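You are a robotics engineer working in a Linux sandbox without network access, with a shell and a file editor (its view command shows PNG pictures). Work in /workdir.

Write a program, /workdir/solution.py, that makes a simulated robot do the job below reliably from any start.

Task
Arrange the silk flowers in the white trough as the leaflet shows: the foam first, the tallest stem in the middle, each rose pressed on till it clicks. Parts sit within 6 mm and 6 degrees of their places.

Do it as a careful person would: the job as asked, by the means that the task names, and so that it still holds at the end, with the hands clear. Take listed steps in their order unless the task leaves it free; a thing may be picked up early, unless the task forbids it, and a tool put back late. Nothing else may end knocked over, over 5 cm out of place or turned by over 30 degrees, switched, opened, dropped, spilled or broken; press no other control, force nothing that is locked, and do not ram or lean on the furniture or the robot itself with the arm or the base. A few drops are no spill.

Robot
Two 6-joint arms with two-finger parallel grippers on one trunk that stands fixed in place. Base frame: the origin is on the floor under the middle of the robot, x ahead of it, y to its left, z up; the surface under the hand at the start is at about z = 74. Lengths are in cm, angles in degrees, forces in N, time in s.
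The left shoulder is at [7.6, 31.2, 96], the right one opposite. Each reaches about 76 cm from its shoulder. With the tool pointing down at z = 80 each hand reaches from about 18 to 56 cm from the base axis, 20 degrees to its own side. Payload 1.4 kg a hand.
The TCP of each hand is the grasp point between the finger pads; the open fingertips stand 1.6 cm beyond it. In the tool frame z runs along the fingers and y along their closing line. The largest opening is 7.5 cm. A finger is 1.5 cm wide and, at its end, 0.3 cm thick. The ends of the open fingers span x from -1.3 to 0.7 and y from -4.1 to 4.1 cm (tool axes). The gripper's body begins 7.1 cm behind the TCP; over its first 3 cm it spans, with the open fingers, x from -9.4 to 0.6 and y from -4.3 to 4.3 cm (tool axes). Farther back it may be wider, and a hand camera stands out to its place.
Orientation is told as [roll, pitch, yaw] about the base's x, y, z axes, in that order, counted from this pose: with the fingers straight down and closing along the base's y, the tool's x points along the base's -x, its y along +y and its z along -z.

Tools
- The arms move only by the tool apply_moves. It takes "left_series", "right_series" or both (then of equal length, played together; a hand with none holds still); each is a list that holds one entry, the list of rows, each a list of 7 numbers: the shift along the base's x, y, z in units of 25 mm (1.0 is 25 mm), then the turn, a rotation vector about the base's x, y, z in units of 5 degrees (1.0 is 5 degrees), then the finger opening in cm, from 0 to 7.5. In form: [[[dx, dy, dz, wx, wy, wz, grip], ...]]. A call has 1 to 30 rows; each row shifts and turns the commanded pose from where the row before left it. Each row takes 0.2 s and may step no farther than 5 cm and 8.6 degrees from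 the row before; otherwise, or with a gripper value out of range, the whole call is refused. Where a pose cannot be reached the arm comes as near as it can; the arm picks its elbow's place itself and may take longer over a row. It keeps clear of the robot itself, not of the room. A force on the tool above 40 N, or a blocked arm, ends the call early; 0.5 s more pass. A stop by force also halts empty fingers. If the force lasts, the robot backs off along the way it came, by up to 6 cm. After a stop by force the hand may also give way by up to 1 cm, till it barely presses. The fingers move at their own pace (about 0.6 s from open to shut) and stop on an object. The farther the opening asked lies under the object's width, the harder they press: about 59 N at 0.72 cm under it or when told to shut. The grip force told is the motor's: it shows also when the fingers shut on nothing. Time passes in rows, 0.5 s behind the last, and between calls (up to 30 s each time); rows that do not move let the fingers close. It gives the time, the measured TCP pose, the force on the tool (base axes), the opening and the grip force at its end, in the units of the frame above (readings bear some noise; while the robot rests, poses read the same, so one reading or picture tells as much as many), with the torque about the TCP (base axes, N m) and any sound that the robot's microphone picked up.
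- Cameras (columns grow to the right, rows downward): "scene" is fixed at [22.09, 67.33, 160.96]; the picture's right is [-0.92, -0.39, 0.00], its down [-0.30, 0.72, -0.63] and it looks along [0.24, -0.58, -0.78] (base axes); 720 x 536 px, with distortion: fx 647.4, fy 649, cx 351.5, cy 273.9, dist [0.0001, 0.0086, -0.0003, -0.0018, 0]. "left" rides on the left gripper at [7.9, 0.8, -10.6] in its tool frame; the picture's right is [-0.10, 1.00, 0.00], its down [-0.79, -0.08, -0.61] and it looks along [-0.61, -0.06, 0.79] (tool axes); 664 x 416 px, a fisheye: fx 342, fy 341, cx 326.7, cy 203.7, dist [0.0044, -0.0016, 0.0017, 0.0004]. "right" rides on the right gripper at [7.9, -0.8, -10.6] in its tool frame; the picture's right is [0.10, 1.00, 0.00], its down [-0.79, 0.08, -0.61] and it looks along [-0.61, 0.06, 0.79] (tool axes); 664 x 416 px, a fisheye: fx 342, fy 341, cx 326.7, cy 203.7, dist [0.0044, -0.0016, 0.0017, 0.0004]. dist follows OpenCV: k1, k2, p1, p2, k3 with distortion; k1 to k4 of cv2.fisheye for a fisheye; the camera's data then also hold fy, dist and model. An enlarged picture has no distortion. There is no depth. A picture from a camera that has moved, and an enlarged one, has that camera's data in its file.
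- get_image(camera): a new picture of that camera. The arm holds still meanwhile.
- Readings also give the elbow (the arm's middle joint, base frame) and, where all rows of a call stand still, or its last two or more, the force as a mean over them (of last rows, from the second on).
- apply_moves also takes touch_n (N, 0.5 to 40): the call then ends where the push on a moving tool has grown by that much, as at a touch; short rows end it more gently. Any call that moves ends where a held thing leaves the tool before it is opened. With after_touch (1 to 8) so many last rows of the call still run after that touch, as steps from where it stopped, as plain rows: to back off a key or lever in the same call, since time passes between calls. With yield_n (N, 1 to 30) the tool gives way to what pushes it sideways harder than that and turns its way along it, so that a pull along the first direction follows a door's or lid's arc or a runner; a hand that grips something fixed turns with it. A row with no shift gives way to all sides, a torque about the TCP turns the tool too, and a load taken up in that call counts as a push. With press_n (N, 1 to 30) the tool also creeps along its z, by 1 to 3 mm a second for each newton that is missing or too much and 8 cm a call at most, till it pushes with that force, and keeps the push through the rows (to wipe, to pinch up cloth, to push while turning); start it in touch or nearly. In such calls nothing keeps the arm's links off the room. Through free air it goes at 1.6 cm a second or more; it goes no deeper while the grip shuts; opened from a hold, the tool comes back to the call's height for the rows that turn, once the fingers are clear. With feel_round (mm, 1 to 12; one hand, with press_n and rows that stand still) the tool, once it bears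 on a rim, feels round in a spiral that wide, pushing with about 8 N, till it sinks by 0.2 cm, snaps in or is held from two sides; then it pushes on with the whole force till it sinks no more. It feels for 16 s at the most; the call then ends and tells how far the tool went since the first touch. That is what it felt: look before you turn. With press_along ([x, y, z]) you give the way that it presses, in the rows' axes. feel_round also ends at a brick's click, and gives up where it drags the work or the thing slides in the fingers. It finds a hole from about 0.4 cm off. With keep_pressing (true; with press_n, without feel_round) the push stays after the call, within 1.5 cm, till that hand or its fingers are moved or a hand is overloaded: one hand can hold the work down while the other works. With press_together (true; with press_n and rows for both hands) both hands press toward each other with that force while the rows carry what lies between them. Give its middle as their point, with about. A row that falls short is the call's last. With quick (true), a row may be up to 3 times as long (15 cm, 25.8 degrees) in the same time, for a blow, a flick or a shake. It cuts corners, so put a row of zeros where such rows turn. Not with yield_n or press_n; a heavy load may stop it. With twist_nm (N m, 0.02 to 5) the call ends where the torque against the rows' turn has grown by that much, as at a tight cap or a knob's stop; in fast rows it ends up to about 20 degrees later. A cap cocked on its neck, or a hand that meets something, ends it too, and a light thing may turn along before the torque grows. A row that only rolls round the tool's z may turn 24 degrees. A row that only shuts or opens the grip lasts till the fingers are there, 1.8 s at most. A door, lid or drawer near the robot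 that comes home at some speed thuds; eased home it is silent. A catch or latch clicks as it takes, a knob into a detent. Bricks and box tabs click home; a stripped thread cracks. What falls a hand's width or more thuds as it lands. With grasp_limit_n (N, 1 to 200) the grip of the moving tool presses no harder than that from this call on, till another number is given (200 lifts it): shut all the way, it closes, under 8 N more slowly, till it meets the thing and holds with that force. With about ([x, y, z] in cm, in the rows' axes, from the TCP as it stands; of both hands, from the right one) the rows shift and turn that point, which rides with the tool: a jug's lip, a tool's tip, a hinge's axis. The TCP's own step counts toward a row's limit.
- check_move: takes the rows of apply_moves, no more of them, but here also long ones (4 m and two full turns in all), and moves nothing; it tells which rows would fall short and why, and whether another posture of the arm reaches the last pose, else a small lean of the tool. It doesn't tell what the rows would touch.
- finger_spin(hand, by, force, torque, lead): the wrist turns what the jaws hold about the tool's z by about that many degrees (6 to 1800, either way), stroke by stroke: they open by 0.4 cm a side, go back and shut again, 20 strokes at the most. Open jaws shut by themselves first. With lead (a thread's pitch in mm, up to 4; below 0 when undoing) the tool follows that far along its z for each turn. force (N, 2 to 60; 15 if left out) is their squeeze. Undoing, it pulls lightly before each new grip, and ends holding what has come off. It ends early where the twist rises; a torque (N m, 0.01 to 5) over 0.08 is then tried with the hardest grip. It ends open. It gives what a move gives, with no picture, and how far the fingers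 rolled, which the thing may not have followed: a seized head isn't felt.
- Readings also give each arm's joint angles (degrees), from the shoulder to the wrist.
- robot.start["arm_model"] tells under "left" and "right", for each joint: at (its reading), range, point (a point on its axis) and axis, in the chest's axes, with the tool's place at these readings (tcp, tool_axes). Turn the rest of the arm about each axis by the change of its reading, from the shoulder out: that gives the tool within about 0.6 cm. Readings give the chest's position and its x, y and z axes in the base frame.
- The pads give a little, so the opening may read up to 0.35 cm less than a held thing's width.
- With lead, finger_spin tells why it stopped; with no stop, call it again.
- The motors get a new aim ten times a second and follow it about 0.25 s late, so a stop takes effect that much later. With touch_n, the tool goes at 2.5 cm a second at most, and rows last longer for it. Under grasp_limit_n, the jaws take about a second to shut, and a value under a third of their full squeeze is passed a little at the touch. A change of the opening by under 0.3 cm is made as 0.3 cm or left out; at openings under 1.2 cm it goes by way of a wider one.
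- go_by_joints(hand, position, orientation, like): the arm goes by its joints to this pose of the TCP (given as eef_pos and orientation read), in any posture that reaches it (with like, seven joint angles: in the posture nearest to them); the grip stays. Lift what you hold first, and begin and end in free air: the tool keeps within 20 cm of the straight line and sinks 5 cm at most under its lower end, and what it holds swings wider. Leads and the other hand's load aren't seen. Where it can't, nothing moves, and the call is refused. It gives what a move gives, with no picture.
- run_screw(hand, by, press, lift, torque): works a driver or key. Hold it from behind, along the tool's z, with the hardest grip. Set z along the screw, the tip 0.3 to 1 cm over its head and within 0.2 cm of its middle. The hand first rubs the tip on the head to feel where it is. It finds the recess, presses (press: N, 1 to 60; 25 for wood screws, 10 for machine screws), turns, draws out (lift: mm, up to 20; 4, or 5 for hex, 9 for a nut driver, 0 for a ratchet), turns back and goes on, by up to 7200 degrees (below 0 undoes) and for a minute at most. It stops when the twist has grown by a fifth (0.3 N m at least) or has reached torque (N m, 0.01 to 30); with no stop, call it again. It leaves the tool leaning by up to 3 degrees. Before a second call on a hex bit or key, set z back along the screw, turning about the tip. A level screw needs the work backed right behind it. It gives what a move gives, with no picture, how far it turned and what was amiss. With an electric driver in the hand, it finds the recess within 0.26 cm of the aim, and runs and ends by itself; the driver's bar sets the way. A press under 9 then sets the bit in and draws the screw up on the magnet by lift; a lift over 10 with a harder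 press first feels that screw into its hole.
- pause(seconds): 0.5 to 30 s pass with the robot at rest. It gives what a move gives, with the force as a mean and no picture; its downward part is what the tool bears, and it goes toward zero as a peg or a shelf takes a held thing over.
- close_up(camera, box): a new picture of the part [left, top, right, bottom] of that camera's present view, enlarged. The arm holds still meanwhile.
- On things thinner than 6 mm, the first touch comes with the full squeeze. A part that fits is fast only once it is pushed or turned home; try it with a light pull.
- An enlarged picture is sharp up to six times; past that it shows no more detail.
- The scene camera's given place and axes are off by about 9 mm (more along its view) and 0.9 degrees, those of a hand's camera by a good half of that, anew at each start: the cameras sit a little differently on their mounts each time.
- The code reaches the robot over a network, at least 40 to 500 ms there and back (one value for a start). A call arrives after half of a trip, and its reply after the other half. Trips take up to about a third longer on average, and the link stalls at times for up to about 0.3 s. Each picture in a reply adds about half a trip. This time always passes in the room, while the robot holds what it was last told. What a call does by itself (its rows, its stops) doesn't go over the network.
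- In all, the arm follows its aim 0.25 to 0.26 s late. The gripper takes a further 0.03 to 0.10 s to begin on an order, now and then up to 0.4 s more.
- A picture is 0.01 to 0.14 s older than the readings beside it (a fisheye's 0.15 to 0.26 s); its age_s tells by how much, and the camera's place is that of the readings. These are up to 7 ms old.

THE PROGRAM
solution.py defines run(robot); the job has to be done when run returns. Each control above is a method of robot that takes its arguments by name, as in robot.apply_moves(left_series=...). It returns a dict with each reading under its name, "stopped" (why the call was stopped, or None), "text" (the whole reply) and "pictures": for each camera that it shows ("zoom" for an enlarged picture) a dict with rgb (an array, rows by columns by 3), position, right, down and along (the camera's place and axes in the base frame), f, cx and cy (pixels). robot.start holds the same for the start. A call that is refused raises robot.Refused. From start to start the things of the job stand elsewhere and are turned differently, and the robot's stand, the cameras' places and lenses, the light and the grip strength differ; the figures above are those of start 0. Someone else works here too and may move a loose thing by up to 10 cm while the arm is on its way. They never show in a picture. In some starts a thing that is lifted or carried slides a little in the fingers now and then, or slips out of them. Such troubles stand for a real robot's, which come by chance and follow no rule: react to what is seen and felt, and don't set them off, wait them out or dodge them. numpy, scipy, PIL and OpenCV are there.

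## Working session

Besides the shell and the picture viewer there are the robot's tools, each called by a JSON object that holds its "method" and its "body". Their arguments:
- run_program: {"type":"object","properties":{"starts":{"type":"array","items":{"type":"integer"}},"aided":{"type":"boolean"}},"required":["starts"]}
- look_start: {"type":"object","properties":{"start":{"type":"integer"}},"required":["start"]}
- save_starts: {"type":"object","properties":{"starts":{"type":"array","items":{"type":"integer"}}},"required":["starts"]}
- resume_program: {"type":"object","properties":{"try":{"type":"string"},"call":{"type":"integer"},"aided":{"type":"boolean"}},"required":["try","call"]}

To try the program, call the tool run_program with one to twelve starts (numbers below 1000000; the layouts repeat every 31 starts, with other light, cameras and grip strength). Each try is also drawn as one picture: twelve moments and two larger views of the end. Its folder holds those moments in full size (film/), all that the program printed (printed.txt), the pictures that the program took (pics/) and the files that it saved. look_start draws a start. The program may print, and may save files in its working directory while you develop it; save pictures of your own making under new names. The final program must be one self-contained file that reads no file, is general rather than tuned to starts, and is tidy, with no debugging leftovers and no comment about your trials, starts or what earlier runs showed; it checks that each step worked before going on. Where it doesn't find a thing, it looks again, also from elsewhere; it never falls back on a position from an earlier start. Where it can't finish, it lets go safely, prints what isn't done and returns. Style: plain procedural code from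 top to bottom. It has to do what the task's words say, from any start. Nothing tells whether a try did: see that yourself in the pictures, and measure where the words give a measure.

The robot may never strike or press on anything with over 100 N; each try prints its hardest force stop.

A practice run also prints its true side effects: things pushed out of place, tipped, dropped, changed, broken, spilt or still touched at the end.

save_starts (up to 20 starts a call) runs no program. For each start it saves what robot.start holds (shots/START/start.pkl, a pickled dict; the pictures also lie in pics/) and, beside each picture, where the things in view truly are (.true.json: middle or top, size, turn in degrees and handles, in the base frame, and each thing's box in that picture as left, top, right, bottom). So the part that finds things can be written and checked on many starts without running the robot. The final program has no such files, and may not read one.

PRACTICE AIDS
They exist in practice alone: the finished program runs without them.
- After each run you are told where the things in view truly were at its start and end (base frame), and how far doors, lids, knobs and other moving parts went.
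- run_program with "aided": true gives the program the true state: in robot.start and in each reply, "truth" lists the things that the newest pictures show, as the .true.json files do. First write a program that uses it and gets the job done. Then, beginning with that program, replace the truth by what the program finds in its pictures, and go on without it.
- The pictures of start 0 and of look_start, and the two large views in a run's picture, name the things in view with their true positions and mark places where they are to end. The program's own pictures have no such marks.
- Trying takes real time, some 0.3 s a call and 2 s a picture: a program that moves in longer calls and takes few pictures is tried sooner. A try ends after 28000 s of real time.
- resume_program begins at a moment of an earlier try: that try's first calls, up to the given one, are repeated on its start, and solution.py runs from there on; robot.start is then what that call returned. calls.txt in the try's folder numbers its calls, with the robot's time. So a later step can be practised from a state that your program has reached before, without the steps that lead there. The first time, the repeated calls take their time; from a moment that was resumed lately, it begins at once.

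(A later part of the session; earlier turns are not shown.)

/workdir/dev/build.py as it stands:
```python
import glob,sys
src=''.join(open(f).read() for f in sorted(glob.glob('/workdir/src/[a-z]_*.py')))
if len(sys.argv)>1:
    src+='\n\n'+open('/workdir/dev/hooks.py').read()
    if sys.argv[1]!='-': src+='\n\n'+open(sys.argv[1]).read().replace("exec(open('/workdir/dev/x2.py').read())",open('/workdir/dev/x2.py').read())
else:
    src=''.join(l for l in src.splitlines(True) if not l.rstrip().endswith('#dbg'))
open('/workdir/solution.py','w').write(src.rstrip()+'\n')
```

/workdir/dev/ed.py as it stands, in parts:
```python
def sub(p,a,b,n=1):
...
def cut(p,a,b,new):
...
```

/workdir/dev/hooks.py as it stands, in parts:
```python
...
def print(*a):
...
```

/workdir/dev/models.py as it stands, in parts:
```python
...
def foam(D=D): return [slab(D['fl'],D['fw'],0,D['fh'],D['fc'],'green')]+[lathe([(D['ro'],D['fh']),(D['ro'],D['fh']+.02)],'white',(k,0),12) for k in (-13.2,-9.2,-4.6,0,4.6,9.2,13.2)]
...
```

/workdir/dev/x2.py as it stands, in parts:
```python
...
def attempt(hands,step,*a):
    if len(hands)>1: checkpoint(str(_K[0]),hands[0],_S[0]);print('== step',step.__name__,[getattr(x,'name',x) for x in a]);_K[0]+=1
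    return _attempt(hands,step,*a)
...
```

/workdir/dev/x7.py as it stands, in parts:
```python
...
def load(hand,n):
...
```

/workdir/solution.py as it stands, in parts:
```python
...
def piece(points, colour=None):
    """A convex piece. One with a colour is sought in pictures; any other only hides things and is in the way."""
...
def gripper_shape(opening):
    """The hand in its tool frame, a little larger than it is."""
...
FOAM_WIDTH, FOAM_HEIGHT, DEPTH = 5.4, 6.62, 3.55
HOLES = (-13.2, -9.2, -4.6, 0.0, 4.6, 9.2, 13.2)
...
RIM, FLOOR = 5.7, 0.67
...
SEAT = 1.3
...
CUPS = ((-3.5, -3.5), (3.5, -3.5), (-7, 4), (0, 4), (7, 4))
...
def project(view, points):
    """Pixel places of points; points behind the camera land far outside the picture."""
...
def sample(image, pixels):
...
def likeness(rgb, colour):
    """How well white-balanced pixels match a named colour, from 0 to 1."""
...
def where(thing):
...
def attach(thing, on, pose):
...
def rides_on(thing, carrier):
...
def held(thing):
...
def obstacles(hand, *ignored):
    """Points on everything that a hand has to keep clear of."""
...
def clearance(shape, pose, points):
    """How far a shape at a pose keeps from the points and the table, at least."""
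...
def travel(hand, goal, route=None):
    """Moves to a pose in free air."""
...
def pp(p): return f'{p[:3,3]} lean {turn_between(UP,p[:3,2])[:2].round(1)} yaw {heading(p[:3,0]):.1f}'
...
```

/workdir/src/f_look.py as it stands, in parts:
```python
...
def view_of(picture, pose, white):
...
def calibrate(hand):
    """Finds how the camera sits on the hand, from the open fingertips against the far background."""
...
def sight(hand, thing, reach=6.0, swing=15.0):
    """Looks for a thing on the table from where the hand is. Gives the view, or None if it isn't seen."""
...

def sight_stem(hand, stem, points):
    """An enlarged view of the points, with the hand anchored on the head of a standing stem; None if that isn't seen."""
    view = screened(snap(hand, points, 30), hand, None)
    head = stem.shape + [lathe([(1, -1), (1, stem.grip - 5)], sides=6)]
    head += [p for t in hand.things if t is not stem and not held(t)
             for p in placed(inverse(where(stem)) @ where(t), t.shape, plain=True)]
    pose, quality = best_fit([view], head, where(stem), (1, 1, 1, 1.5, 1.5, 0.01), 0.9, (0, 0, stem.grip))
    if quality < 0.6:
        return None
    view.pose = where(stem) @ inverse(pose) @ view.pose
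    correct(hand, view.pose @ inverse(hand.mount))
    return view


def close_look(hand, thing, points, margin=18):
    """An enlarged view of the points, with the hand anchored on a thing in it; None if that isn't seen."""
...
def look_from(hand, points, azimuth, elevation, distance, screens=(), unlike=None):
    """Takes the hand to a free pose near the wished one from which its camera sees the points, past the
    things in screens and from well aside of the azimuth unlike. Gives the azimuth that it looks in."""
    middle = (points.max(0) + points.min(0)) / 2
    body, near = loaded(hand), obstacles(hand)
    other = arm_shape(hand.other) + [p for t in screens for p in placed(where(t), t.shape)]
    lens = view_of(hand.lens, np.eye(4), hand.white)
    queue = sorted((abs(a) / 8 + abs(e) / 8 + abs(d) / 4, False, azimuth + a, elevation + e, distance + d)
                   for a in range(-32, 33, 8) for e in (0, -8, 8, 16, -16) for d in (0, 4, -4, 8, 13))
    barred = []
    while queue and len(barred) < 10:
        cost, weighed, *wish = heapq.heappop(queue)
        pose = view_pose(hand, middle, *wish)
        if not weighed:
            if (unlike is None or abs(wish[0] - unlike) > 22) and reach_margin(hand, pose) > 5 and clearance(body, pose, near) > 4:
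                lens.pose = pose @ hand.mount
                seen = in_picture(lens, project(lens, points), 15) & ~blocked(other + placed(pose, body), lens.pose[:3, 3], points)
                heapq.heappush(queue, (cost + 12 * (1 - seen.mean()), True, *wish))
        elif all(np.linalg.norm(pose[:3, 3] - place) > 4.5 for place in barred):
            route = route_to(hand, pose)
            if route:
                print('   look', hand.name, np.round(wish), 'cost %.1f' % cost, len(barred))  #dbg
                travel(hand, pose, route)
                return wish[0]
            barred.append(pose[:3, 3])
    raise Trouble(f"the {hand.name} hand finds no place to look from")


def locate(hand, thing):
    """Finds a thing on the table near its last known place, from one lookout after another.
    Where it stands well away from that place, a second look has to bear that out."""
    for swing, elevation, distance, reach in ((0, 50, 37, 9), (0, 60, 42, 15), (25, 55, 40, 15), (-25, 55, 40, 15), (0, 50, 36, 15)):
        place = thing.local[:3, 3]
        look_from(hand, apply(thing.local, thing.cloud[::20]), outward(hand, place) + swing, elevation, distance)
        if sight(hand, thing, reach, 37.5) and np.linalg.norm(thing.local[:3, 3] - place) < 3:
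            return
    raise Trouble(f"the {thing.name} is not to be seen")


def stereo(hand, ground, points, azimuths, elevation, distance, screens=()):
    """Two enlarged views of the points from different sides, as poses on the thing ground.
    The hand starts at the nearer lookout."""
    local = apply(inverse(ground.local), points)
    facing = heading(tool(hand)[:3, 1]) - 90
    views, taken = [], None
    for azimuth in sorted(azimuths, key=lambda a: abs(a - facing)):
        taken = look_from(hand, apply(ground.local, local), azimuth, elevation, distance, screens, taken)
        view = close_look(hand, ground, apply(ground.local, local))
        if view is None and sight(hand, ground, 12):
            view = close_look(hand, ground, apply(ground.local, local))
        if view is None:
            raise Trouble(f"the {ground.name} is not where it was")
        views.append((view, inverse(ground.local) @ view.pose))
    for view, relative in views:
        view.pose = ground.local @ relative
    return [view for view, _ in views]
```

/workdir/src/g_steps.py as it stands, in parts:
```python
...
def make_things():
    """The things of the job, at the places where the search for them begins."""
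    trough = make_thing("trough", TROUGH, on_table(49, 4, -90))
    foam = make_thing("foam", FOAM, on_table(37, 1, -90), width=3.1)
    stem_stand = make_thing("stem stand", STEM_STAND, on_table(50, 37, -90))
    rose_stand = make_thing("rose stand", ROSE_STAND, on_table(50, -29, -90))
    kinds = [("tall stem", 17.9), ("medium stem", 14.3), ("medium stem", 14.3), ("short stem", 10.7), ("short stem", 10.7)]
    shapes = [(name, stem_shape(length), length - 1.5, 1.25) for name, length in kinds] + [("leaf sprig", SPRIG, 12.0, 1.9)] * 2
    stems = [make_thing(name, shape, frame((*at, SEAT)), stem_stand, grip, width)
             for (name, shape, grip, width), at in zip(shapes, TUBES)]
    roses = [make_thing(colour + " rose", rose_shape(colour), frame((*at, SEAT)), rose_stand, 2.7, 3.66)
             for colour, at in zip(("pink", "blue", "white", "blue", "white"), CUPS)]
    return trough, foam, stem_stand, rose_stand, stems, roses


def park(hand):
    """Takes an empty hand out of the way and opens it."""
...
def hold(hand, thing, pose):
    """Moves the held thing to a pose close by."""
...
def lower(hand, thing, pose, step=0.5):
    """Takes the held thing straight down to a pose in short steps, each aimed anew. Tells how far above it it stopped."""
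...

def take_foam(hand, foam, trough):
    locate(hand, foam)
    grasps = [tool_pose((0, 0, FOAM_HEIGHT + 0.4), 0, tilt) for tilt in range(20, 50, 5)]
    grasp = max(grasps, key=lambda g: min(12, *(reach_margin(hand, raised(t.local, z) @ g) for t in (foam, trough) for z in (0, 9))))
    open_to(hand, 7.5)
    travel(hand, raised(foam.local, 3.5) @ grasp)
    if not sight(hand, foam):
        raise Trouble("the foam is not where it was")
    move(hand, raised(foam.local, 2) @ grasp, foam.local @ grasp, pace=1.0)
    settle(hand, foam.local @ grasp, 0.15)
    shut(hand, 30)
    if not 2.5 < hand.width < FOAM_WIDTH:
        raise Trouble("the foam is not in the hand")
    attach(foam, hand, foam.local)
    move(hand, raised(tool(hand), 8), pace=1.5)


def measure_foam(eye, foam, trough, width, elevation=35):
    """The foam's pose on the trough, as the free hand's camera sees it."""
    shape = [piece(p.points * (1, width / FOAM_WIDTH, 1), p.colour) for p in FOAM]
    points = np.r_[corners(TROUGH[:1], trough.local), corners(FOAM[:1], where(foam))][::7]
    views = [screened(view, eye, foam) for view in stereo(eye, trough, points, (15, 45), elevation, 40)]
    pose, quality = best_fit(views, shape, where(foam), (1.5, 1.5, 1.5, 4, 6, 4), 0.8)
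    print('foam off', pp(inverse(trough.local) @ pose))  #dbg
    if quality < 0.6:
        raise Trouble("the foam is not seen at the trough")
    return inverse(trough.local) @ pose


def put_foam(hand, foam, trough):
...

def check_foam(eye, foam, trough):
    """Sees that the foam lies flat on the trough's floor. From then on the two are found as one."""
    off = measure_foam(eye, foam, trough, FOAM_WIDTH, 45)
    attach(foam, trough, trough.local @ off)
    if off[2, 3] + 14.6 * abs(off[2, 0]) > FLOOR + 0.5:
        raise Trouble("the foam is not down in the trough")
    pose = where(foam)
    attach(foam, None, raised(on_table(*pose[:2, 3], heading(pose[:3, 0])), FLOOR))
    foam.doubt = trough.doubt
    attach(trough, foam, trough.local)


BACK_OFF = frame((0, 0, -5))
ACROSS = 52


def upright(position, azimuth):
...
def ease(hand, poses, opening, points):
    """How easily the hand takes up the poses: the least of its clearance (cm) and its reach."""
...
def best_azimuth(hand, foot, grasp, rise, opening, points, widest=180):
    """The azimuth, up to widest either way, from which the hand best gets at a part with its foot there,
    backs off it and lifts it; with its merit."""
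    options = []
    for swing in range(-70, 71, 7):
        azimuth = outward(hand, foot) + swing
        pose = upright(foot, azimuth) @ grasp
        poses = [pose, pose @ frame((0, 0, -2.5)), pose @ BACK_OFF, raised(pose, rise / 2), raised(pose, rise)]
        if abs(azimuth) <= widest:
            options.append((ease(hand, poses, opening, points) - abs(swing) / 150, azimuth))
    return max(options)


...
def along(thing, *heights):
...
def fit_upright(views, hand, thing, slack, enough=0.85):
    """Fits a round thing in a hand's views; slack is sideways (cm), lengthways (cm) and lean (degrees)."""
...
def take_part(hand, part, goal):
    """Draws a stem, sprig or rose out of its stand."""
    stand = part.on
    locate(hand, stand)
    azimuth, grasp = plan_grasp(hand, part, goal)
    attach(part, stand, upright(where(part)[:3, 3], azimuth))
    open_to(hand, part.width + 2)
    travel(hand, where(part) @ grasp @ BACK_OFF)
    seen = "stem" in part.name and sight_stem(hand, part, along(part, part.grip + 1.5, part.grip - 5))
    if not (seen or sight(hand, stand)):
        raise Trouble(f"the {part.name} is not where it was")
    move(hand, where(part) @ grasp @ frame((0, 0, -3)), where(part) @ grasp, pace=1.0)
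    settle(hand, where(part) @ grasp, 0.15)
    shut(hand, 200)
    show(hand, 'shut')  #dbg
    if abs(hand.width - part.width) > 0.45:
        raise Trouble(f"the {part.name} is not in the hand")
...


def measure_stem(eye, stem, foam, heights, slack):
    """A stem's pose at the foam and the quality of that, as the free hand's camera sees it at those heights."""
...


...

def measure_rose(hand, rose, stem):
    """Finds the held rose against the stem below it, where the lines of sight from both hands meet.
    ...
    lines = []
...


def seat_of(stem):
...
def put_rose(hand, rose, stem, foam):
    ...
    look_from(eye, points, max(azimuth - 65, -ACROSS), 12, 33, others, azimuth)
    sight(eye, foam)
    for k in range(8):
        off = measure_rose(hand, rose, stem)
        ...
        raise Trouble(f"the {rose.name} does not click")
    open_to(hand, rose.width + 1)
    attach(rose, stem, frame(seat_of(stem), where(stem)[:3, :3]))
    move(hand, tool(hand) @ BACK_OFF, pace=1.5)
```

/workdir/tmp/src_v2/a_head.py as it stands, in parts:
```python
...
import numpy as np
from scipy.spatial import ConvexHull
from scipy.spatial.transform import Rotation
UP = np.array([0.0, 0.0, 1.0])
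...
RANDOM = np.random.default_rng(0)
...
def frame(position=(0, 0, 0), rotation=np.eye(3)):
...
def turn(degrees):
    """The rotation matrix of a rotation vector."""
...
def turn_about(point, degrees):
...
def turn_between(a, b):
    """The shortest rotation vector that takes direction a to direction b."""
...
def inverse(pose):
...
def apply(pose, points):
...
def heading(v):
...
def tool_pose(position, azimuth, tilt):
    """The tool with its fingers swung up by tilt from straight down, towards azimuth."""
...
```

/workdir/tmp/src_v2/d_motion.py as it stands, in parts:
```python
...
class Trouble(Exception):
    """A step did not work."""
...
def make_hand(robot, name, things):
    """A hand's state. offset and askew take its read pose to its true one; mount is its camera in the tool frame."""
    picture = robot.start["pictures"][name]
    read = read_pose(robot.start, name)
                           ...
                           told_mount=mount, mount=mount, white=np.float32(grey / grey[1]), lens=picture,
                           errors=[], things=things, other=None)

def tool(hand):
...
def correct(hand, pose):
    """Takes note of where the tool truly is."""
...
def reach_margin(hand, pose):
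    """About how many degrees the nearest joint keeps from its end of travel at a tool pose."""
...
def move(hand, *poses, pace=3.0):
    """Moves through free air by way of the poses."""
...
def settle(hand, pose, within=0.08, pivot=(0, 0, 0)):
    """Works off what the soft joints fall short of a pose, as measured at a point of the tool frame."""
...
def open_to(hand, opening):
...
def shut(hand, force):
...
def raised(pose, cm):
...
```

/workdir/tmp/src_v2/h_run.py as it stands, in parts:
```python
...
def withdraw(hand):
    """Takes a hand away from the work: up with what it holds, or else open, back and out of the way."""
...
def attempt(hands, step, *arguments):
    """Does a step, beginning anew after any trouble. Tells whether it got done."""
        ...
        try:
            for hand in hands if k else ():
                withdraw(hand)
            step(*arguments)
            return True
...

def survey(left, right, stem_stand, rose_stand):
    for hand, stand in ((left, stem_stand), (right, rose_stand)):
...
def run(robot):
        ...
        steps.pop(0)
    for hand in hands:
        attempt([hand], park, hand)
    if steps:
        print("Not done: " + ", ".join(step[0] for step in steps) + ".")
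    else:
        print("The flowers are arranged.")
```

View /workdir/runs/034_start12/film.png

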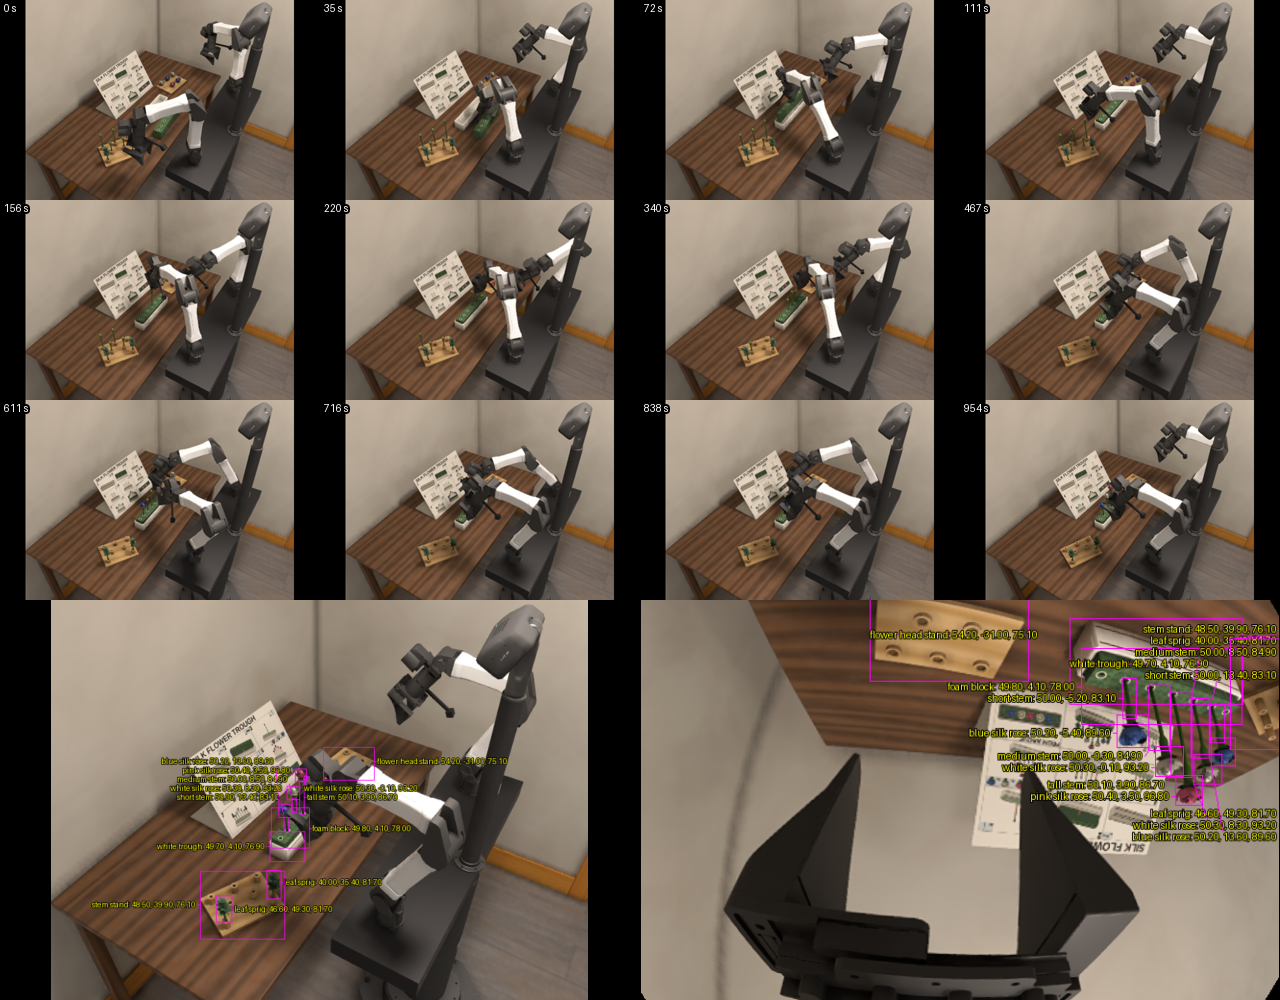

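```bash
cd /workdir; ls runs/034_start12/pics/*.png | tail -16; cat dev/why.py; cat dev/sv.py | head -30
```

```text
runs/034_start12/pics/768_zoom.png
runs/034_start12/pics/769_zoom.png
runs/034_start12/pics/773_zoom.png
runs/034_start12/pics/774_zoom.png
runs/034_start12/pics/780_zoom.png
runs/034_start12/pics/781_zoom.png
runs/034_start12/pics/786_zoom.png
runs/034_start12/pics/787_zoom.png
runs/034_start12/pics/816_left.png
runs/034_start12/pics/820_left.png
runs/034_start12/pics/834_left.png
runs/034_start12/pics/838_left.png
runs/034_start12/pics/850_left.png
runs/034_start12/pics/854_left.png
runs/034_start12/pics/868_left.png
runs/034_start12/pics/872_left.png
# why.py cols scale RUN:n,n ...  (n negative: counted back from the last fitted view)
exec(open('/workdir/dev/sv.py').read().split("if __name__")[0])
ims=[];labels=[]
for a in sys.argv[3:]:
    r,ns=a.split(':');r=r.replace('/','_start')
    last=max(int(os.path.basename(f)[1:4]) for f in glob.glob(f'{rundir(r)}/f[0-9]*.pkl'))
    for n in ns.split(','):
        n=int(n);n=n if n>0 else last+n
        im=shown(r,n);ims.append(im);labels.append(f'{r[4:]} {n}')
montage(ims,int(sys.argv[1]),sc=float(sys.argv[2]),labels=labels)
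import sys,pickle,glob,time,os
for _f in sorted(glob.glob('/workdir/src/[a-z]_*.py')): exec(compile(open(_f).read(),_f,'exec'))
np.set_printoptions(precision=2,suppress=True,linewidth=200)
def load(f): return pickle.load(open(f,'rb'))
def rundir(r): return f'/workdir/runs/{r}' if os.path.isdir(f'/workdir/runs/{r}') else sorted(glob.glob(f'/workdir/runs/{r}*'))[-1]
def getv(r,n):
    v=SimpleNamespace(**load(f'{rundir(r)}/v{n:03d}.pkl'));v.rgb=cv2.imdecode(v.rgb,1).astype(np.float32)/v.white;return v
def getf(r,name):
    f=SimpleNamespace(**load(f'{rundir(r)}/f{name}.pkl'));f.views=[getv(r,n) for n in f.ns]
    for v,p,h in zip(f.views,f.poses,f.hands): v.pose=p;v.cover=h
    for q in f.shape+sum(f.hands,[]): q.sought=getattr(q,'sought',bool(q.colour))
    return f
def overlay(v,shapes,sc=1,im=None):
    if im is None: im=cv2.resize(np.clip(v.rgb[:,:,::-1]*1.15,0,255).astype(np.uint8),None,fx=sc,fy=sc,interpolation=cv2.INTER_CUBIC)
    for sh in shapes:
        e=find_edges(v,sh,4)
        for u,s,c in zip(project(v,e.points),e.shift,e.clear):
            cv2.circle(im,tuple(int(round(x*16)) for x in (u+.5)*sc-.5),20,(0,255,255) if c>.5 and abs(s)<2 else (0,0,255),-1,cv2.LINE_AA,4)
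    return im
def montage(ims,n,out='/workdir/tmp/a.png',sc=1,labels=None):
    ims=[cv2.resize(i,None,fx=sc,fy=sc,interpolation=cv2.INTER_AREA) if sc!=1 else i for i in ims]
    H=max(i.shape[0] for i in ims);W=max(i.shape[1] for i in ims)
    M=np.zeros(((len(ims)+n-1)//n*H,n*W,3),np.uint8)
    for k,i in enumerate(ims):
        M[k//n*H:k//n*H+i.shape[0],k%n*W:k%n*W+i.shape[1]]=i
        if labels: cv2.putText(M,str(labels[k]),(k%n*W+3,k//n*H+14),0,.45,(255,0,255),1)
    cv2.imwrite(out,M)
def shown(r,n):
    v=getv(r,n);sh={}
    for f in sorted(glob.glob(f'{rundir(r)}/f[0-9]*.pkl')):
```

```bash
cd /workdir; tail -42 runs/034_start12/calls.txt | awk '{printf "%s:%s:%s ",$1,$2,$4}'; python3 - <<'E'
import cv2,numpy as np,json
ims=[cv2.imread(f'/workdir/runs/034_start12/pics/{n}_left.png') for n in (816,820,834,838,868,872)]
cv2.imwrite('/workdir/tmp/a.png',np.vstack([np.hstack(ims[i:i+2]) for i in (0,2,4)]))
for n in (816,820,834,838,868,872): print(n,json.load(open(f'/workdir/runs/034_start12/pics/{n}_left.json'))['position'])
E
ls runs/034_start12/film
```

```text
781:901.2:apply_moves 782:901.3:get_image 783:903.3:apply_moves 784:904.3:apply_moves 785:905.8:apply_moves 786:907.2:apply_moves 787:908.5:apply_moves 788:910.1:apply_moves 789:910.2:check_move 790:912.8:apply_moves 791:914.3:apply_moves 792:914.4:check_move 793:916.6:apply_moves 794:916.6:get_image 795:919.8:apply_moves 796:919.9:check_move 797:922.1:apply_moves 798:922.2:get_image 799:924.2:apply_moves 800:925.2:apply_moves 801:926.1:apply_moves 802:927.7:apply_moves 803:929.0:apply_moves 804:930.4:apply_moves 805:932.0:apply_moves 806:932.1:check_move 807:934.6:apply_moves 808:936.2:apply_moves 809:936.3:check_move 810:938.5:apply_moves 811:938.5:get_image 812:941.6:apply_moves 813:941.8:check_move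 814:943.9:apply_moves 815:944.0:get_image 816:946.0:apply_moves 817:947.0:apply_moves 818:948.5:apply_moves 819:949.9:apply_moves 820:950.1:check_move 821:952.8:apply_moves 822:954.4:apply_moves 816 [27.85, 34.91, 104.78]
820 [25.65, 34.83, 93.48]
834 [27.81, 34.71, 104.7]
838 [26.06, 34.73, 92.4]
868 [27.54, 34.34, 105.02]
872 [25.94, 33.95, 92.42]
00_0s.png
01_35s.png
02_72s.png
03_111s.png
04_156s.png
05_220s.png
06_340s.png
07_467s.png
08_611s.png
09_716s.png
10_838s.png
11_954s.png
```

View /workdir/tmp/a.png

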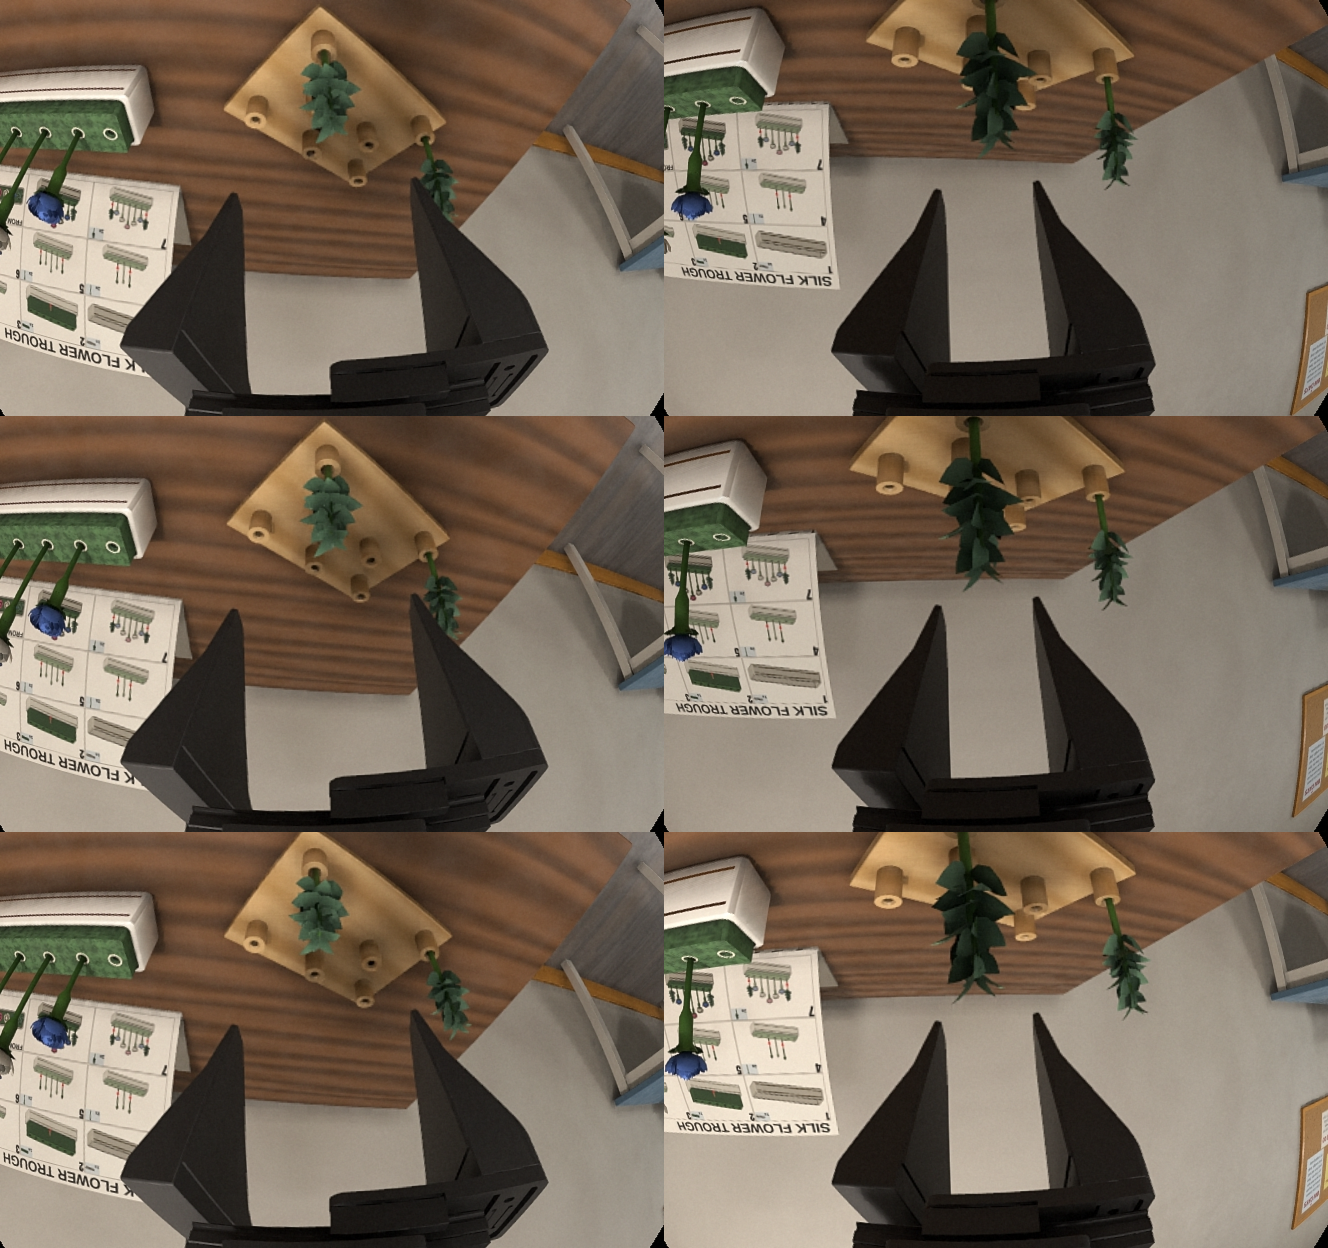

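```bash
cd /workdir; grep -h -A1 "plan leaf sprig" runs/03[0-2]*/log.txt | grep plan; for f in runs/032*/log.txt; do awk '/== step.*sprig/{s=1} s&&/^shut/' $f | cut -c1-170; done; grep -h "^shut" runs/032*/log.txt | sed 's/.* w \([0-9.]*\) .*/\1/' | tr '\n' ' '
```

```text
plan leaf sprig az 4 here 1.50 there 1.02 tilt 45 az2 -54
plan leaf sprig az 21 here 1.50 there 0.80 tilt 40 az2 55
plan leaf sprig az -4 here 1.50 there 0.76 tilt 45 az2 -62
plan leaf sprig az 20 here 1.50 there 0.52 tilt 35 az2 53
plan leaf sprig az -1 here 1.50 there 1.04 tilt 45 az2 -63
plan leaf sprig az 21 here 1.50 there 0.67 tilt 40 az2 53
plan leaf sprig az -3 here 1.50 there 0.99 tilt 45 az2 -62
plan leaf sprig az 16 here 1.50 there 0.62 tilt 35 az2 53
plan leaf sprig az -2 here 1.50 there 1.01 tilt 45 az2 -55
plan leaf sprig az 19 here 1.50 there 0.65 tilt 35 az2 54
shut 884.1 [43.02 27.59 87.23] [-3.4, -42.8, -2.4] F [0.66, -0.18, -0.17] w 1.7 52.8 off [0.33 0.38 0.62] ask [-2.4 -2.3  1.2]  
shut 955.5 [37.25 41.38 87.18] [-2.1, -32.4, 21.3] F [0.13, -0.03, -0.15] w 1.8 51.9 off [-0.38  0.11  0.35] ask [-1.5 -2.5  0.9]  
shut 977.0 [41.91 29.04 87.36] [-0.2, -41.1, -1.2] F [0.24, -0.03, 0.14] w 1.82 50.7 off [0.15 0.18 1.35] ask [ 0.  -4.2  0.3]  
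shut 1061.0 [43.53 43.91 87.36] [-0.3, -36.3, 20.7] F [0.7, 0.08, -0.07] w 1.85 51.0 off [-0.42  0.39  1.23] ask [ 0.1 -3.9  0.2]  
shut 997.9 [49.98 27.37 87.25] [0.9, -43.6, -4.0] F [-1.02, 0.31, -0.05] w 1.83 52.9 off [-0.13  0.07  0.63] ask [ 0.4 -1.3 -0.5]  
shut 1090.4 [43.81 41.05 87.25] [0.0, -33.3, 16.3] F [-0.27, 0.18, -0.12] w 1.82 53.3 off [0.21 0.11 0.49] ask [-0.1 -1.7 -0. ]  
shut 1115.6 [45.83 28.74 87.33] [2.6, -45.3, -3.0] F [0.22, 0.16, 0.29] w 1.81 57.1 off [-0.05  0.22  0.12] ask [ 1.7  0.1 -0.9]  
shut 1204.1 [46.53 43.71 87.34] [2.2, -35.5, 17.8] F [-1.2, -0.18, -0.02] w 1.78 57.2 off [0.33 0.02 0.07] ask [ 1.7  0.4 -0.8]  
1.22 1.22 1.22 1.22 1.22 3.6 3.71 3.71 3.6 3.67 1.7 1.8 1.24 1.23 1.25 1.24 1.24 3.76 3.77 3.67 3.66 3.64 1.82 1.85 1.23 1.23 1.23 1.23 1.22 3.58 3.71 3.67 3.6 3.64 1.83 1.82 1.22 1.22 1.22 1.22 1.26 3.77 3.74 3.63 3.77 3.66 1.81 1.78 
```

```bash
cd /workdir; grep -h "^lower" runs/032*/log.txt | awk '{printf "%s/%s ",$2,$3}'; echo; python3 dev/why.py 4 0.6 032/7:58,60 032/8:51,54; grep -B12 -A1 "Trouble" runs/032_start7/log.txt | cut -c1-150 | head -50
```

```text
-0.37/0.04 -0.03/0.14 -0.14/0.29 -0.21/0.19 0.08/0.02 -0.13/0.36 -0.02/0.00 -0.07/0.09 0.09/0.08 -0.06/0.50 -0.06/0.00 0.05/0.07 -0.18/0.00 -0.16/0.28 0.08/0.25 -0.18/0.00 -0.01/0.03 -0.16/0.17 -0.01/0.45 -0.18/0.00 0.03/0.68 -0.11/0.02 -0.09/0.00 0.09/0.30 0.00/0.21 0.09/0.06 0.07/0.00 -0.07/0.26 -0.18/0.00 0.09/0.41 0.04/0.06 0.09/0.18 -0.02/0.53 -0.05/0.40 -0.12/0.00 -0.20/0.03 0.08/0.16 0.07/0.38 0.06/0.10 -0.07/0.00 0.00/0.00 0.08/0.52 -0.11/0.29 -0.08/0.00 0.02/0.00 0.07/0.47 -0.15/0.00 -0.01/0.38 0.02/0.08 0.04/0.06 0.10/0.40 -0.05/0.00 -0.03/0.00 -0.17/0.00 -0.24/0.00 0.00/0.15 0.02/0.05 
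   fit [55] 15 wood q 0.95 [48.04 35.89 73.98] moved [ 0.05  0.05 -0.02] [ 0.1  0.  -0.1] 0.0s
   anchor left stem stand [ 0.01  0.06 -0.03] 0.0
plan short stem az 34 here 1.20 there 1.13 tilt 40 az2 -77
   fit [56] 62 stem q 0.93 [47.76 40.46 75.82] moved [0.28 0.68 0.52] [ 3.  -0.2 -0. ] 0.0s
shut 450.0 [47.94 39.66 84.4 ] [2.4, -35.7, 33.4] F [1.02, 0.03, 0.39] w 1.24 50.8 off [0.04 0.95 0.72] ask [ 2.  -4.2 -0.6]  
   look right [25 20 34] cost 4.4 0
   fit [57] 25 foam q 0.99 [50.17  3.   74.77] moved [ 0.25 -0.34  0.1 ] [ 0.2 -0.6  0.3] 0.1s
   anchor right foam [-1.28 -0.09 -0.53] 2.4
   look right [60 28 34] cost 3.4 0
   fit [58] 25 foam q 1.00 [50.    3.39 74.76] moved [-0.11 -0.49  0.09] [-0.1  0.3 -0.4] 0.1s
   anchor right foam [-0.65  0.2  -1.24] 1.2
   fit [57, 58] 3 stem q 0.47 [52.14  9.82 84.06] moved [ 2.74  0.14 -0.65] [-2.2 -1.5 -0. ] 0.6s
Trouble: the short stem is not seen over the foam.
      at call 346
   look right [25 20 34] cost 4.4 0
   fit [59] 25 foam q 0.99 [50.41  3.22 74.7 ] moved [ 0.05 -0.04  0.03] [-0.  -0.  -0.1] 0.1s
   anchor right foam [-1.25 -0.14 -0.7 ] 2.3
   look right [60 28 34] cost 3.4 0
   fit [60] 25 foam q 1.00 [50.39  3.18 74.7 ] moved [ 0.1  -0.01  0.03] [-0.1 -0.  -0.1] 0.1s
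   anchor right foam [-0.59  0.08 -1.31] 1.0
   fit [59, 60] 3 stem q 0.45 [52.02  9.71 83.71] moved [ 2.71  0.04 -0.52] [-2.3 -1.4 -0. ] 0.7s
Trouble: the short stem is not seen over the foam.
      at call 357
```

View /workdir/tmp/a.png

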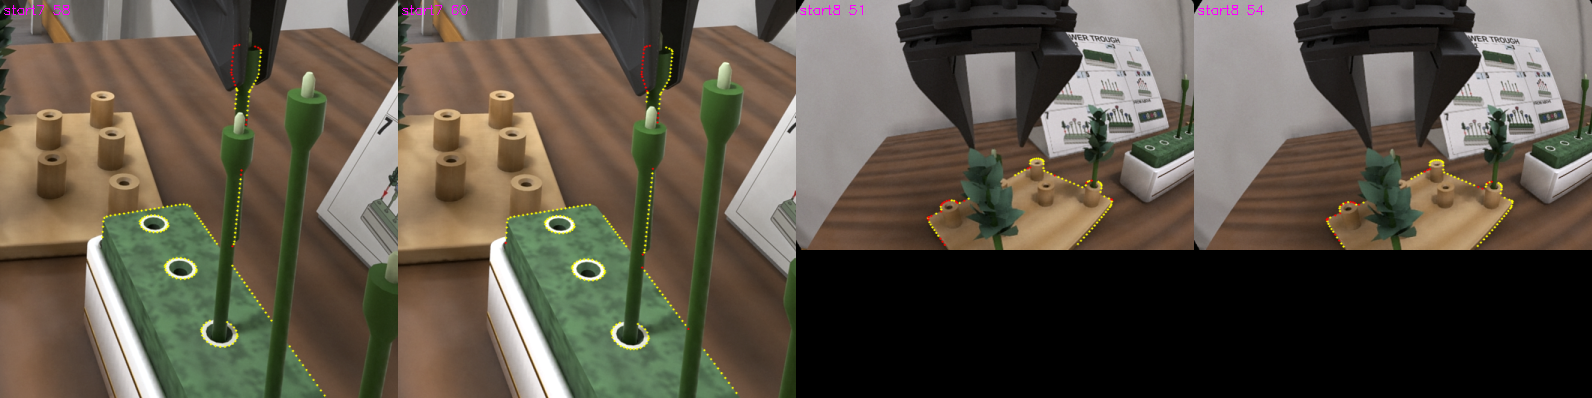

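```bash
cd /workdir; cp -r src tmp/src_v3; python3 - <<'E'
exec(open('/workdir/dev/ed.py').read())
# varied retries
sub('src/d_motion.py',"errors=[], things=things, other=None)","errors=[], things=things, other=None, whim=0.0)")
sub('src/d_motion.py','''offset and askew take its read pose to its true one; mount is its camera in the tool frame."""''','''offset and askew take its read pose to its true one; mount is its camera in
    the tool frame; whim is how many degrees it varies its lookouts, so that a new try differs from the last."""''')
sub('src/f_look.py',"    lens = view_of(hand.lens, np.eye(4), hand.white)\n","    lens = view_of(hand.lens, np.eye(4), hand.white)\n    azimuth, elevation = (azimuth, elevation) + RANDOM.uniform(-1, 1, 2) * hand.whim\n")
# moved things
cut('src/f_look.py',"def sight_stem","def sight_stem",'''def confirm(hand, thing):
    """Sees from where the hand is that a thing on the table still stands in its place."""
    place = thing.local[:3, 3]
    if not sight(hand, thing, 12) or np.linalg.norm(thing.local[:3, 3] - place) > 2.5:
        raise Trouble(f"the {thing.name} is not where it was")


''')
sub('src/f_look.py','''        if sight(hand, thing, reach, 37.5) and np.linalg.norm(thing.local[:3, 3] - place) < 3:
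            return
''','''        view = sight(hand, thing, reach, 37.5)
        if view and np.linalg.norm(thing.local[:3, 3] - place) < 3:
            return view
''')
sub('src/f_look.py','''        if view is None and sight(hand, ground, 12):
            view = close_look(hand, ground, apply(ground.local, local))
        if view is None:
            raise Trouble(f"the {ground.name} is not where it was")
''','''        if view is None:
            confirm(hand, ground)
            view = close_look(hand, ground, apply(ground.local, local))
        if view is None:
            raise Trouble(f"the {ground.name} is not seen well enough")
''')
g='src/g_steps.py'
sub(g,'''zip(("pink", "blue", "white", "blue", "white"), CUPS)]
    return trough, foam, stem_stand, rose_stand, stems, roses
''','''zip(("blue", "blue", "white", "white", "pink"), CUPS)]
    return trough, foam, stem_stand, rose_stand, stems, roses


def sort_roses(view, stand, roses):
    """Tells by their colours which rose sits in which cup of the stand."""
    patch = np.array([(x, y, SEAT + 3.2) for x in (-0.9, -0.3, 0.3, 0.9) for y in (-0.9, -0.3, 0.3, 0.9)])
    rgb = sample(view.rgb, project(view, apply(stand.local, [patch + (*at, 0) for at in CUPS])))
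    scores = np.array([likeness(rgb, rose.name.split()[0]).mean(1) for rose in roses])
    chosen = linear_sum_assignment(scores, maximize=True)
    print('colours', chosen[1], scores[chosen])  #dbg
    if scores[chosen].min() < 0.25:
        raise Trouble("the colours of the roses are not clear")
    for rose, cup in zip(roses, chosen[1]):
        rose.local = frame((*CUPS[cup], SEAT))
''')
sub('src/a_head.py',"from scipy.spatial import","from scipy.optimize import linear_sum_assignment\nfrom scipy.spatial import")
cut(g,"def take_foam","def measure_foam",'''def take_foam(hand, foam, trough):
    ground = foam.on or foam
    locate(hand, ground)
    grasps = [tool_pose((0, 0, FOAM_HEIGHT + 0.4), 0, tilt) for tilt in range(20, 50, 5)]
    grasp = max(grasps, key=lambda g: min(12, *(reach_margin(hand, raised(where(t), z) @ g) for t in (foam, trough) for z in (0, 9))))
    open_to(hand, 7.5)
    travel(hand, raised(where(foam), 3.5) @ grasp)
    confirm(hand, ground)
    move(hand, raised(where(foam), 2) @ grasp, where(foam) @ grasp, pace=1.0)
    settle(hand, where(foam) @ grasp, 0.15)
    shut(hand, 30)
    if not 2.5 < hand.width < FOAM_WIDTH:
        raise Trouble("the foam is not in the hand")
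    attach(foam, hand, where(foam))
    move(hand, raised(tool(hand), 8), pace=1.5)


''')
sub(g,'''    if off[2, 3] + 14.6 * abs(off[2, 0]) > FLOOR + 0.5:
        raise Trouble("the foam is not down in the trough")
''','''    if not is_down(foam):
        raise Trouble("the foam is not down in the trough")
''')
sub(g,'''def check_foam''','''def is_down(foam):
    return foam.local[2, 3] + 14.6 * abs(foam.local[2, 0]) < FLOOR + 0.5


def check_foam''')
sub(g,'''ACROSS = 52
''','''ACROSS = 52
SIGHT_LINE = [piece([(7.9, -0.8, -15.6), (7.9, 0.8, -15.6), (2, -0.6, -1), (2, 0.6, -1), (0.6, 0, -2)])]
''')
sub(g,'''    backs off it and lifts it; with its merit."""''','''    backs off it and lifts it, and best sees it on the way in; with its merit."""''')
sub(g,'''            options.append((ease(hand, poses, opening, points) - abs(swing) / 150, azimuth))''','''            hidden = clearance(SIGHT_LINE, pose, points) < 0.2
            options.append((ease(hand, poses, opening, points) - abs(swing) / 150 - 0.4 * hidden, azimuth))''')
sub(g,'''    seen = "stem" in part.name and sight_stem(hand, part, along(part, part.grip + 1.5, part.grip - 5))
    if not (seen or sight(hand, stand)):
        raise Trouble(f"the {part.name} is not where it was")
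''','''    if not ("stem" in part.name and sight_stem(hand, part, along(part, part.grip + 1.5, part.grip - 5))):
        confirm(hand, stand)
''')
cut(g,"def measure_stem","def measure_rose",'''def let_go(hand, part):
    """Opens as far as the neighbours of a part allow, and backs off it."""
    points, pose = obstacles(hand, part), tool(hand)
    gap = max((0.5, 0.75, 1.0), key=lambda gap: min(gap, clearance(gripper_shape(part.width + 2 * gap), pose, points)))
    open_to(hand, part.width + 2 * gap)
    move(hand, tool(hand) @ BACK_OFF, pace=1.5)


def view_stems(eye, stems, foam, *heights):
    """Two views of stems at the foam, from a height above their feet up to their heads."""
    places = [apply(inverse(foam.local), where(stem)[:3, 3])[0] for stem in stems]
    points = [apply(foam.local, [(x, 0, FOAM_HEIGHT) for x in HOLES if min(abs(x - place) for place in places) < 8])]
    points += [along(stem, *heights, stem.grip + 1) for stem in stems]
    others = [t for t in eye.things if rides_on(t, foam) and t.grip and not any(rides_on(t, stem) for stem in stems)]
    return stereo(eye, foam, np.vstack(points), (-25 * eye.side, -60 * eye.side), 28, 34, others)


def measure_stem(hand, stem, foam, mouth):
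    """Finds the held stem at a hole's mouth with the free hand's camera. Gives its foot's offset from the mouth,
    its lean and whether it was seen well."""
    pose, quality = fit_upright(view_stems(hand.other, [stem], foam, 0, 3, 6), hand.other, stem, (1.2, 1.0, 4))
    if quality < 0.35:
        raise Trouble(f"the {stem.name} is not seen over the foam")
    correct(hand, pose @ inverse(stem.local))
    print('stem off', pose[:3, 3] - apply(foam.local, mouth), turn_between(pose[:3, 2], UP))  #dbg
    return pose[:3, 3] - apply(foam.local, mouth), turn_between(pose[:3, 2], UP), quality > 0.5


def put_stem(hand, stem, foam, hole, depth):
    """Sets a stem or sprig into a hole of the foam and lets go of it at that depth."""
    mouth = (hole, 0, FOAM_HEIGHT)
    _, azimuth = best_azimuth(hand, apply(foam.local, mouth) - UP * depth, inverse(stem.local), depth + 2.5, stem.width + 1, obstacles(hand))
    travel(hand, upright(apply(foam.local, mouth) + UP * 2.5, azimuth) @ inverse(stem.local))
    for k in range(6):
        off, lean, seen = measure_stem(hand, stem, foam, mouth)
        straight = turn(lean) @ where(stem)[:3, :3]
        hold(hand, stem, frame(apply(foam.local, mouth) + UP * 0.6, straight))
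        if k and seen and np.linalg.norm(off[:2]) < 0.25 and np.linalg.norm(lean) < 1.5:
            break
    else:
        raise Trouble(f"the {stem.name} does not line up with its hole")
    if lower(hand, stem, frame(apply(foam.local, mouth) - UP * depth, straight), 0.7) > 0.6:
        raise Trouble(f"the {stem.name} does not go into its hole")
    attach(stem, foam, frame(apply(foam.local, mouth) - UP * DEPTH, straight))
    let_go(hand, stem)


def check_stems(eye, stems, foam):
    """Notes how stems or sprigs stand in the foam."""
    views = view_stems(eye, stems, foam, 4, 7)
    for stem in stems:
        pose, quality = fit_upright(views, eye, stem, (0.5, 0.7, 3))
        print('in foam', stem.name, pp(inverse(foam.local) @ pose), 'q %.2f' % quality)  #dbg
        if quality < 0.5:
            raise Trouble(f"the {stem.name} is not seen in the foam")
        attach(stem, foam, pose)


def stray(stem, height):
    """The offset, along the foam's axes, of a point of a stem from where it is when that stands upright in the nearest hole."""
    point = apply(stem.local, (0, 0, height))
    return point - (min(HOLES, key=lambda x: abs(x - point[0])), 0, FOAM_HEIGHT - DEPTH + height)


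def is_planted(stem, foam):
    return stem.on is foam and np.linalg.norm(stray(stem, 0)[:2]) < 0.5 and stray(stem, 0)[2] < 0.55


def droop(stem):
    """How far sideways a stem's lean takes its rose."""
    return np.linalg.norm(stray(stem, stem.grip + 2.6)[:2])


''')
sub(g,"    sight(eye, foam)\n","    confirm(eye, foam)\n")
cut(g,"    open_to(hand, rose.width + 1)\n    attach(rose, stem",None,'''    attach(rose, stem, frame(seat_of(stem), where(stem)[:3, :3]))
    stand_up(hand, rose, stem, foam)


def stand_up(hand, rose, stem, foam):
    """Swings a gripped rose about its stem's hole until the stem stands upright, and lets go of it there."""
    for _ in range(4):
        check_stems(hand.other, [stem], foam)
        if droop(stem) < 0.13:
            break
        swing = np.cross(foam.local[:3, :3] @ stray(stem, stem.grip + 2.6), UP) / (stem.grip + 2.6 - DEPTH / 2)
        settle(hand, turn_about(along(stem, DEPTH / 2)[0], np.degrees(swing)) @ tool(hand), 0.05)
    let_go(hand, rose)


def straighten(hand, rose, stem, foam):
    """Takes hold of a rose on a leaning stem, if there is room for that, and stands it up."""
    points, options = obstacles(hand, stem), []
    for tilt in (45, 50, 55, 60, 65):
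        grasp = tool_pose((0, 0, rose.grip), 0, tilt)
        merit, azimuth = best_azimuth(hand, seat_of(stem), grasp, 0, rose.width + 1.5, points, ACROSS)
        options.append((merit, where(rose) @ upright((0, 0, 0), azimuth - heading(where(rose)[:3, 0])) @ grasp))
    merit, goal = max(options, key=lambda option: option[0])
    print('straighten', hand.name, rose.name, merit)  #dbg
    if merit < -0.2:
        return
    park(hand.other)
    open_to(hand, rose.width + 1.5)
    travel(hand, goal @ BACK_OFF)
    if not sight_stem(hand, stem, along(stem, stem.grip - 4, stem.grip + 3)):
        raise Trouble(f"the {stem.name} is not where it was")
    move(hand, goal @ frame((0, 0, -3)), goal, pace=1.0)
    settle(hand, goal, 0.1)
    shut(hand, 5)
    stand_up(hand, rose, stem, foam)
    check_stems(hand.other, [stem], foam)


''')
h='src/h_run.py'
sub(h,'''            for hand in hands if k else ():
                withdraw(hand)
''','''            for hand in hands:
                hand.whim = 6.0 * k
                if k:
                    withdraw(hand)
''')
cut(h,"def survey","def run",'''def survey(left, right, stem_stand, rose_stand, roses):
    for hand, stand in ((left, stem_stand), (right, rose_stand)):
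        calibrate(hand)
        view = locate(hand, stand)
    sort_roses(view, rose_stand, roses)


def set_foam(hand, foam, trough):
    if foam.on is None or hand.whim:
        locate(hand.other, trough)
        park(hand.other)
    if not held(foam) and not (foam.on is trough and is_down(foam)):
        take_foam(hand, foam, trough)
    if held(foam):
        put_foam(hand, foam, trough)
    check_foam(hand.other, foam, trough)


def set_stem(hand, stem, foam, hole):
    depth = DEPTH - 0.15 if "stem" in stem.name else 1.6
    if hand.whim:
        locate(hand.other, foam)
    park(hand.other)
    if not held(stem) and not is_planted(stem, foam):
        take_part(hand, stem, apply(foam.local, (hole, 0, FOAM_HEIGHT - depth)))
    if held(stem):
        put_stem(hand, stem, foam, hole, depth)
    check_stems(hand.other, [stem], foam)
    if not is_planted(stem, foam):
        raise Trouble(f"the {stem.name} is not down in its hole")


def set_rose(hand, rose, stem, foam):
    if hand.whim:
        locate(hand.other, foam)
    park(hand.other)
    if rose.on is not stem and not held(rose):
        take_part(hand, rose, seat_of(stem))
    if held(rose):
        put_rose(hand, rose, stem, foam)
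    check_stems(hand.other, [stem], foam)
    for _ in range(2):
        if droop(stem) > 0.35:
            straighten(hand, rose, stem, foam)


def look_over(left, right, stems, roses, foam):
    """Sees that all stems are down in their holes, and stands up those that have come to lean."""
    park(left)
    check_stems(right, stems, foam)
    for rose in roses:
        if droop(rose.on) > 0.5:
            hand = left if rose.on.local[0, 3] < -2 else right
            park(hand)
            straighten(hand, rose, rose.on, foam)
    if not all(is_planted(stem, foam) for stem in stems) or max(droop(rose.on) for rose in roses) > 0.6:
        raise Trouble("not all stems stand as they should")


def plan(left, right, trough, foam, stem_stand, rose_stand, stems, roses):
    """The steps in the leaflet's order: what each is about, its function and its arguments."""
    holes = (0, 4.6, -4.6, 9.2, -9.2, 13.2, -13.2)
    planting = [(stem.name, set_stem, left, stem, foam, hole) for stem, hole in zip(stems, holes)]
    pressing = [(rose.name, set_rose, right, rose, stems[k], foam) for rose, k in zip(roses, (3, 4, 1, 2, 0))]
    return [("first look", survey, left, right, stem_stand, rose_stand, roses), ("foam", set_foam, left, foam, trough),
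            *planting[:5], *pressing, *planting[5:], ("last look", look_over, left, right, stems[:5], roses, foam)]


''')
sub(h,"        attempt([hand], park, hand)\n","        attempt([hand], withdraw, hand)\n")
E
sed -i "s/\[getattr(x,'name',x) for x in a\]/[getattr(x,'name',x) for x in a if not isinstance(x,list)]/" dev/x2.py; python3 dev/build.py dev/x2.py; python3 -c "import ast;ast.parse(open('solution.py').read())"
```

```text
(no output)
```

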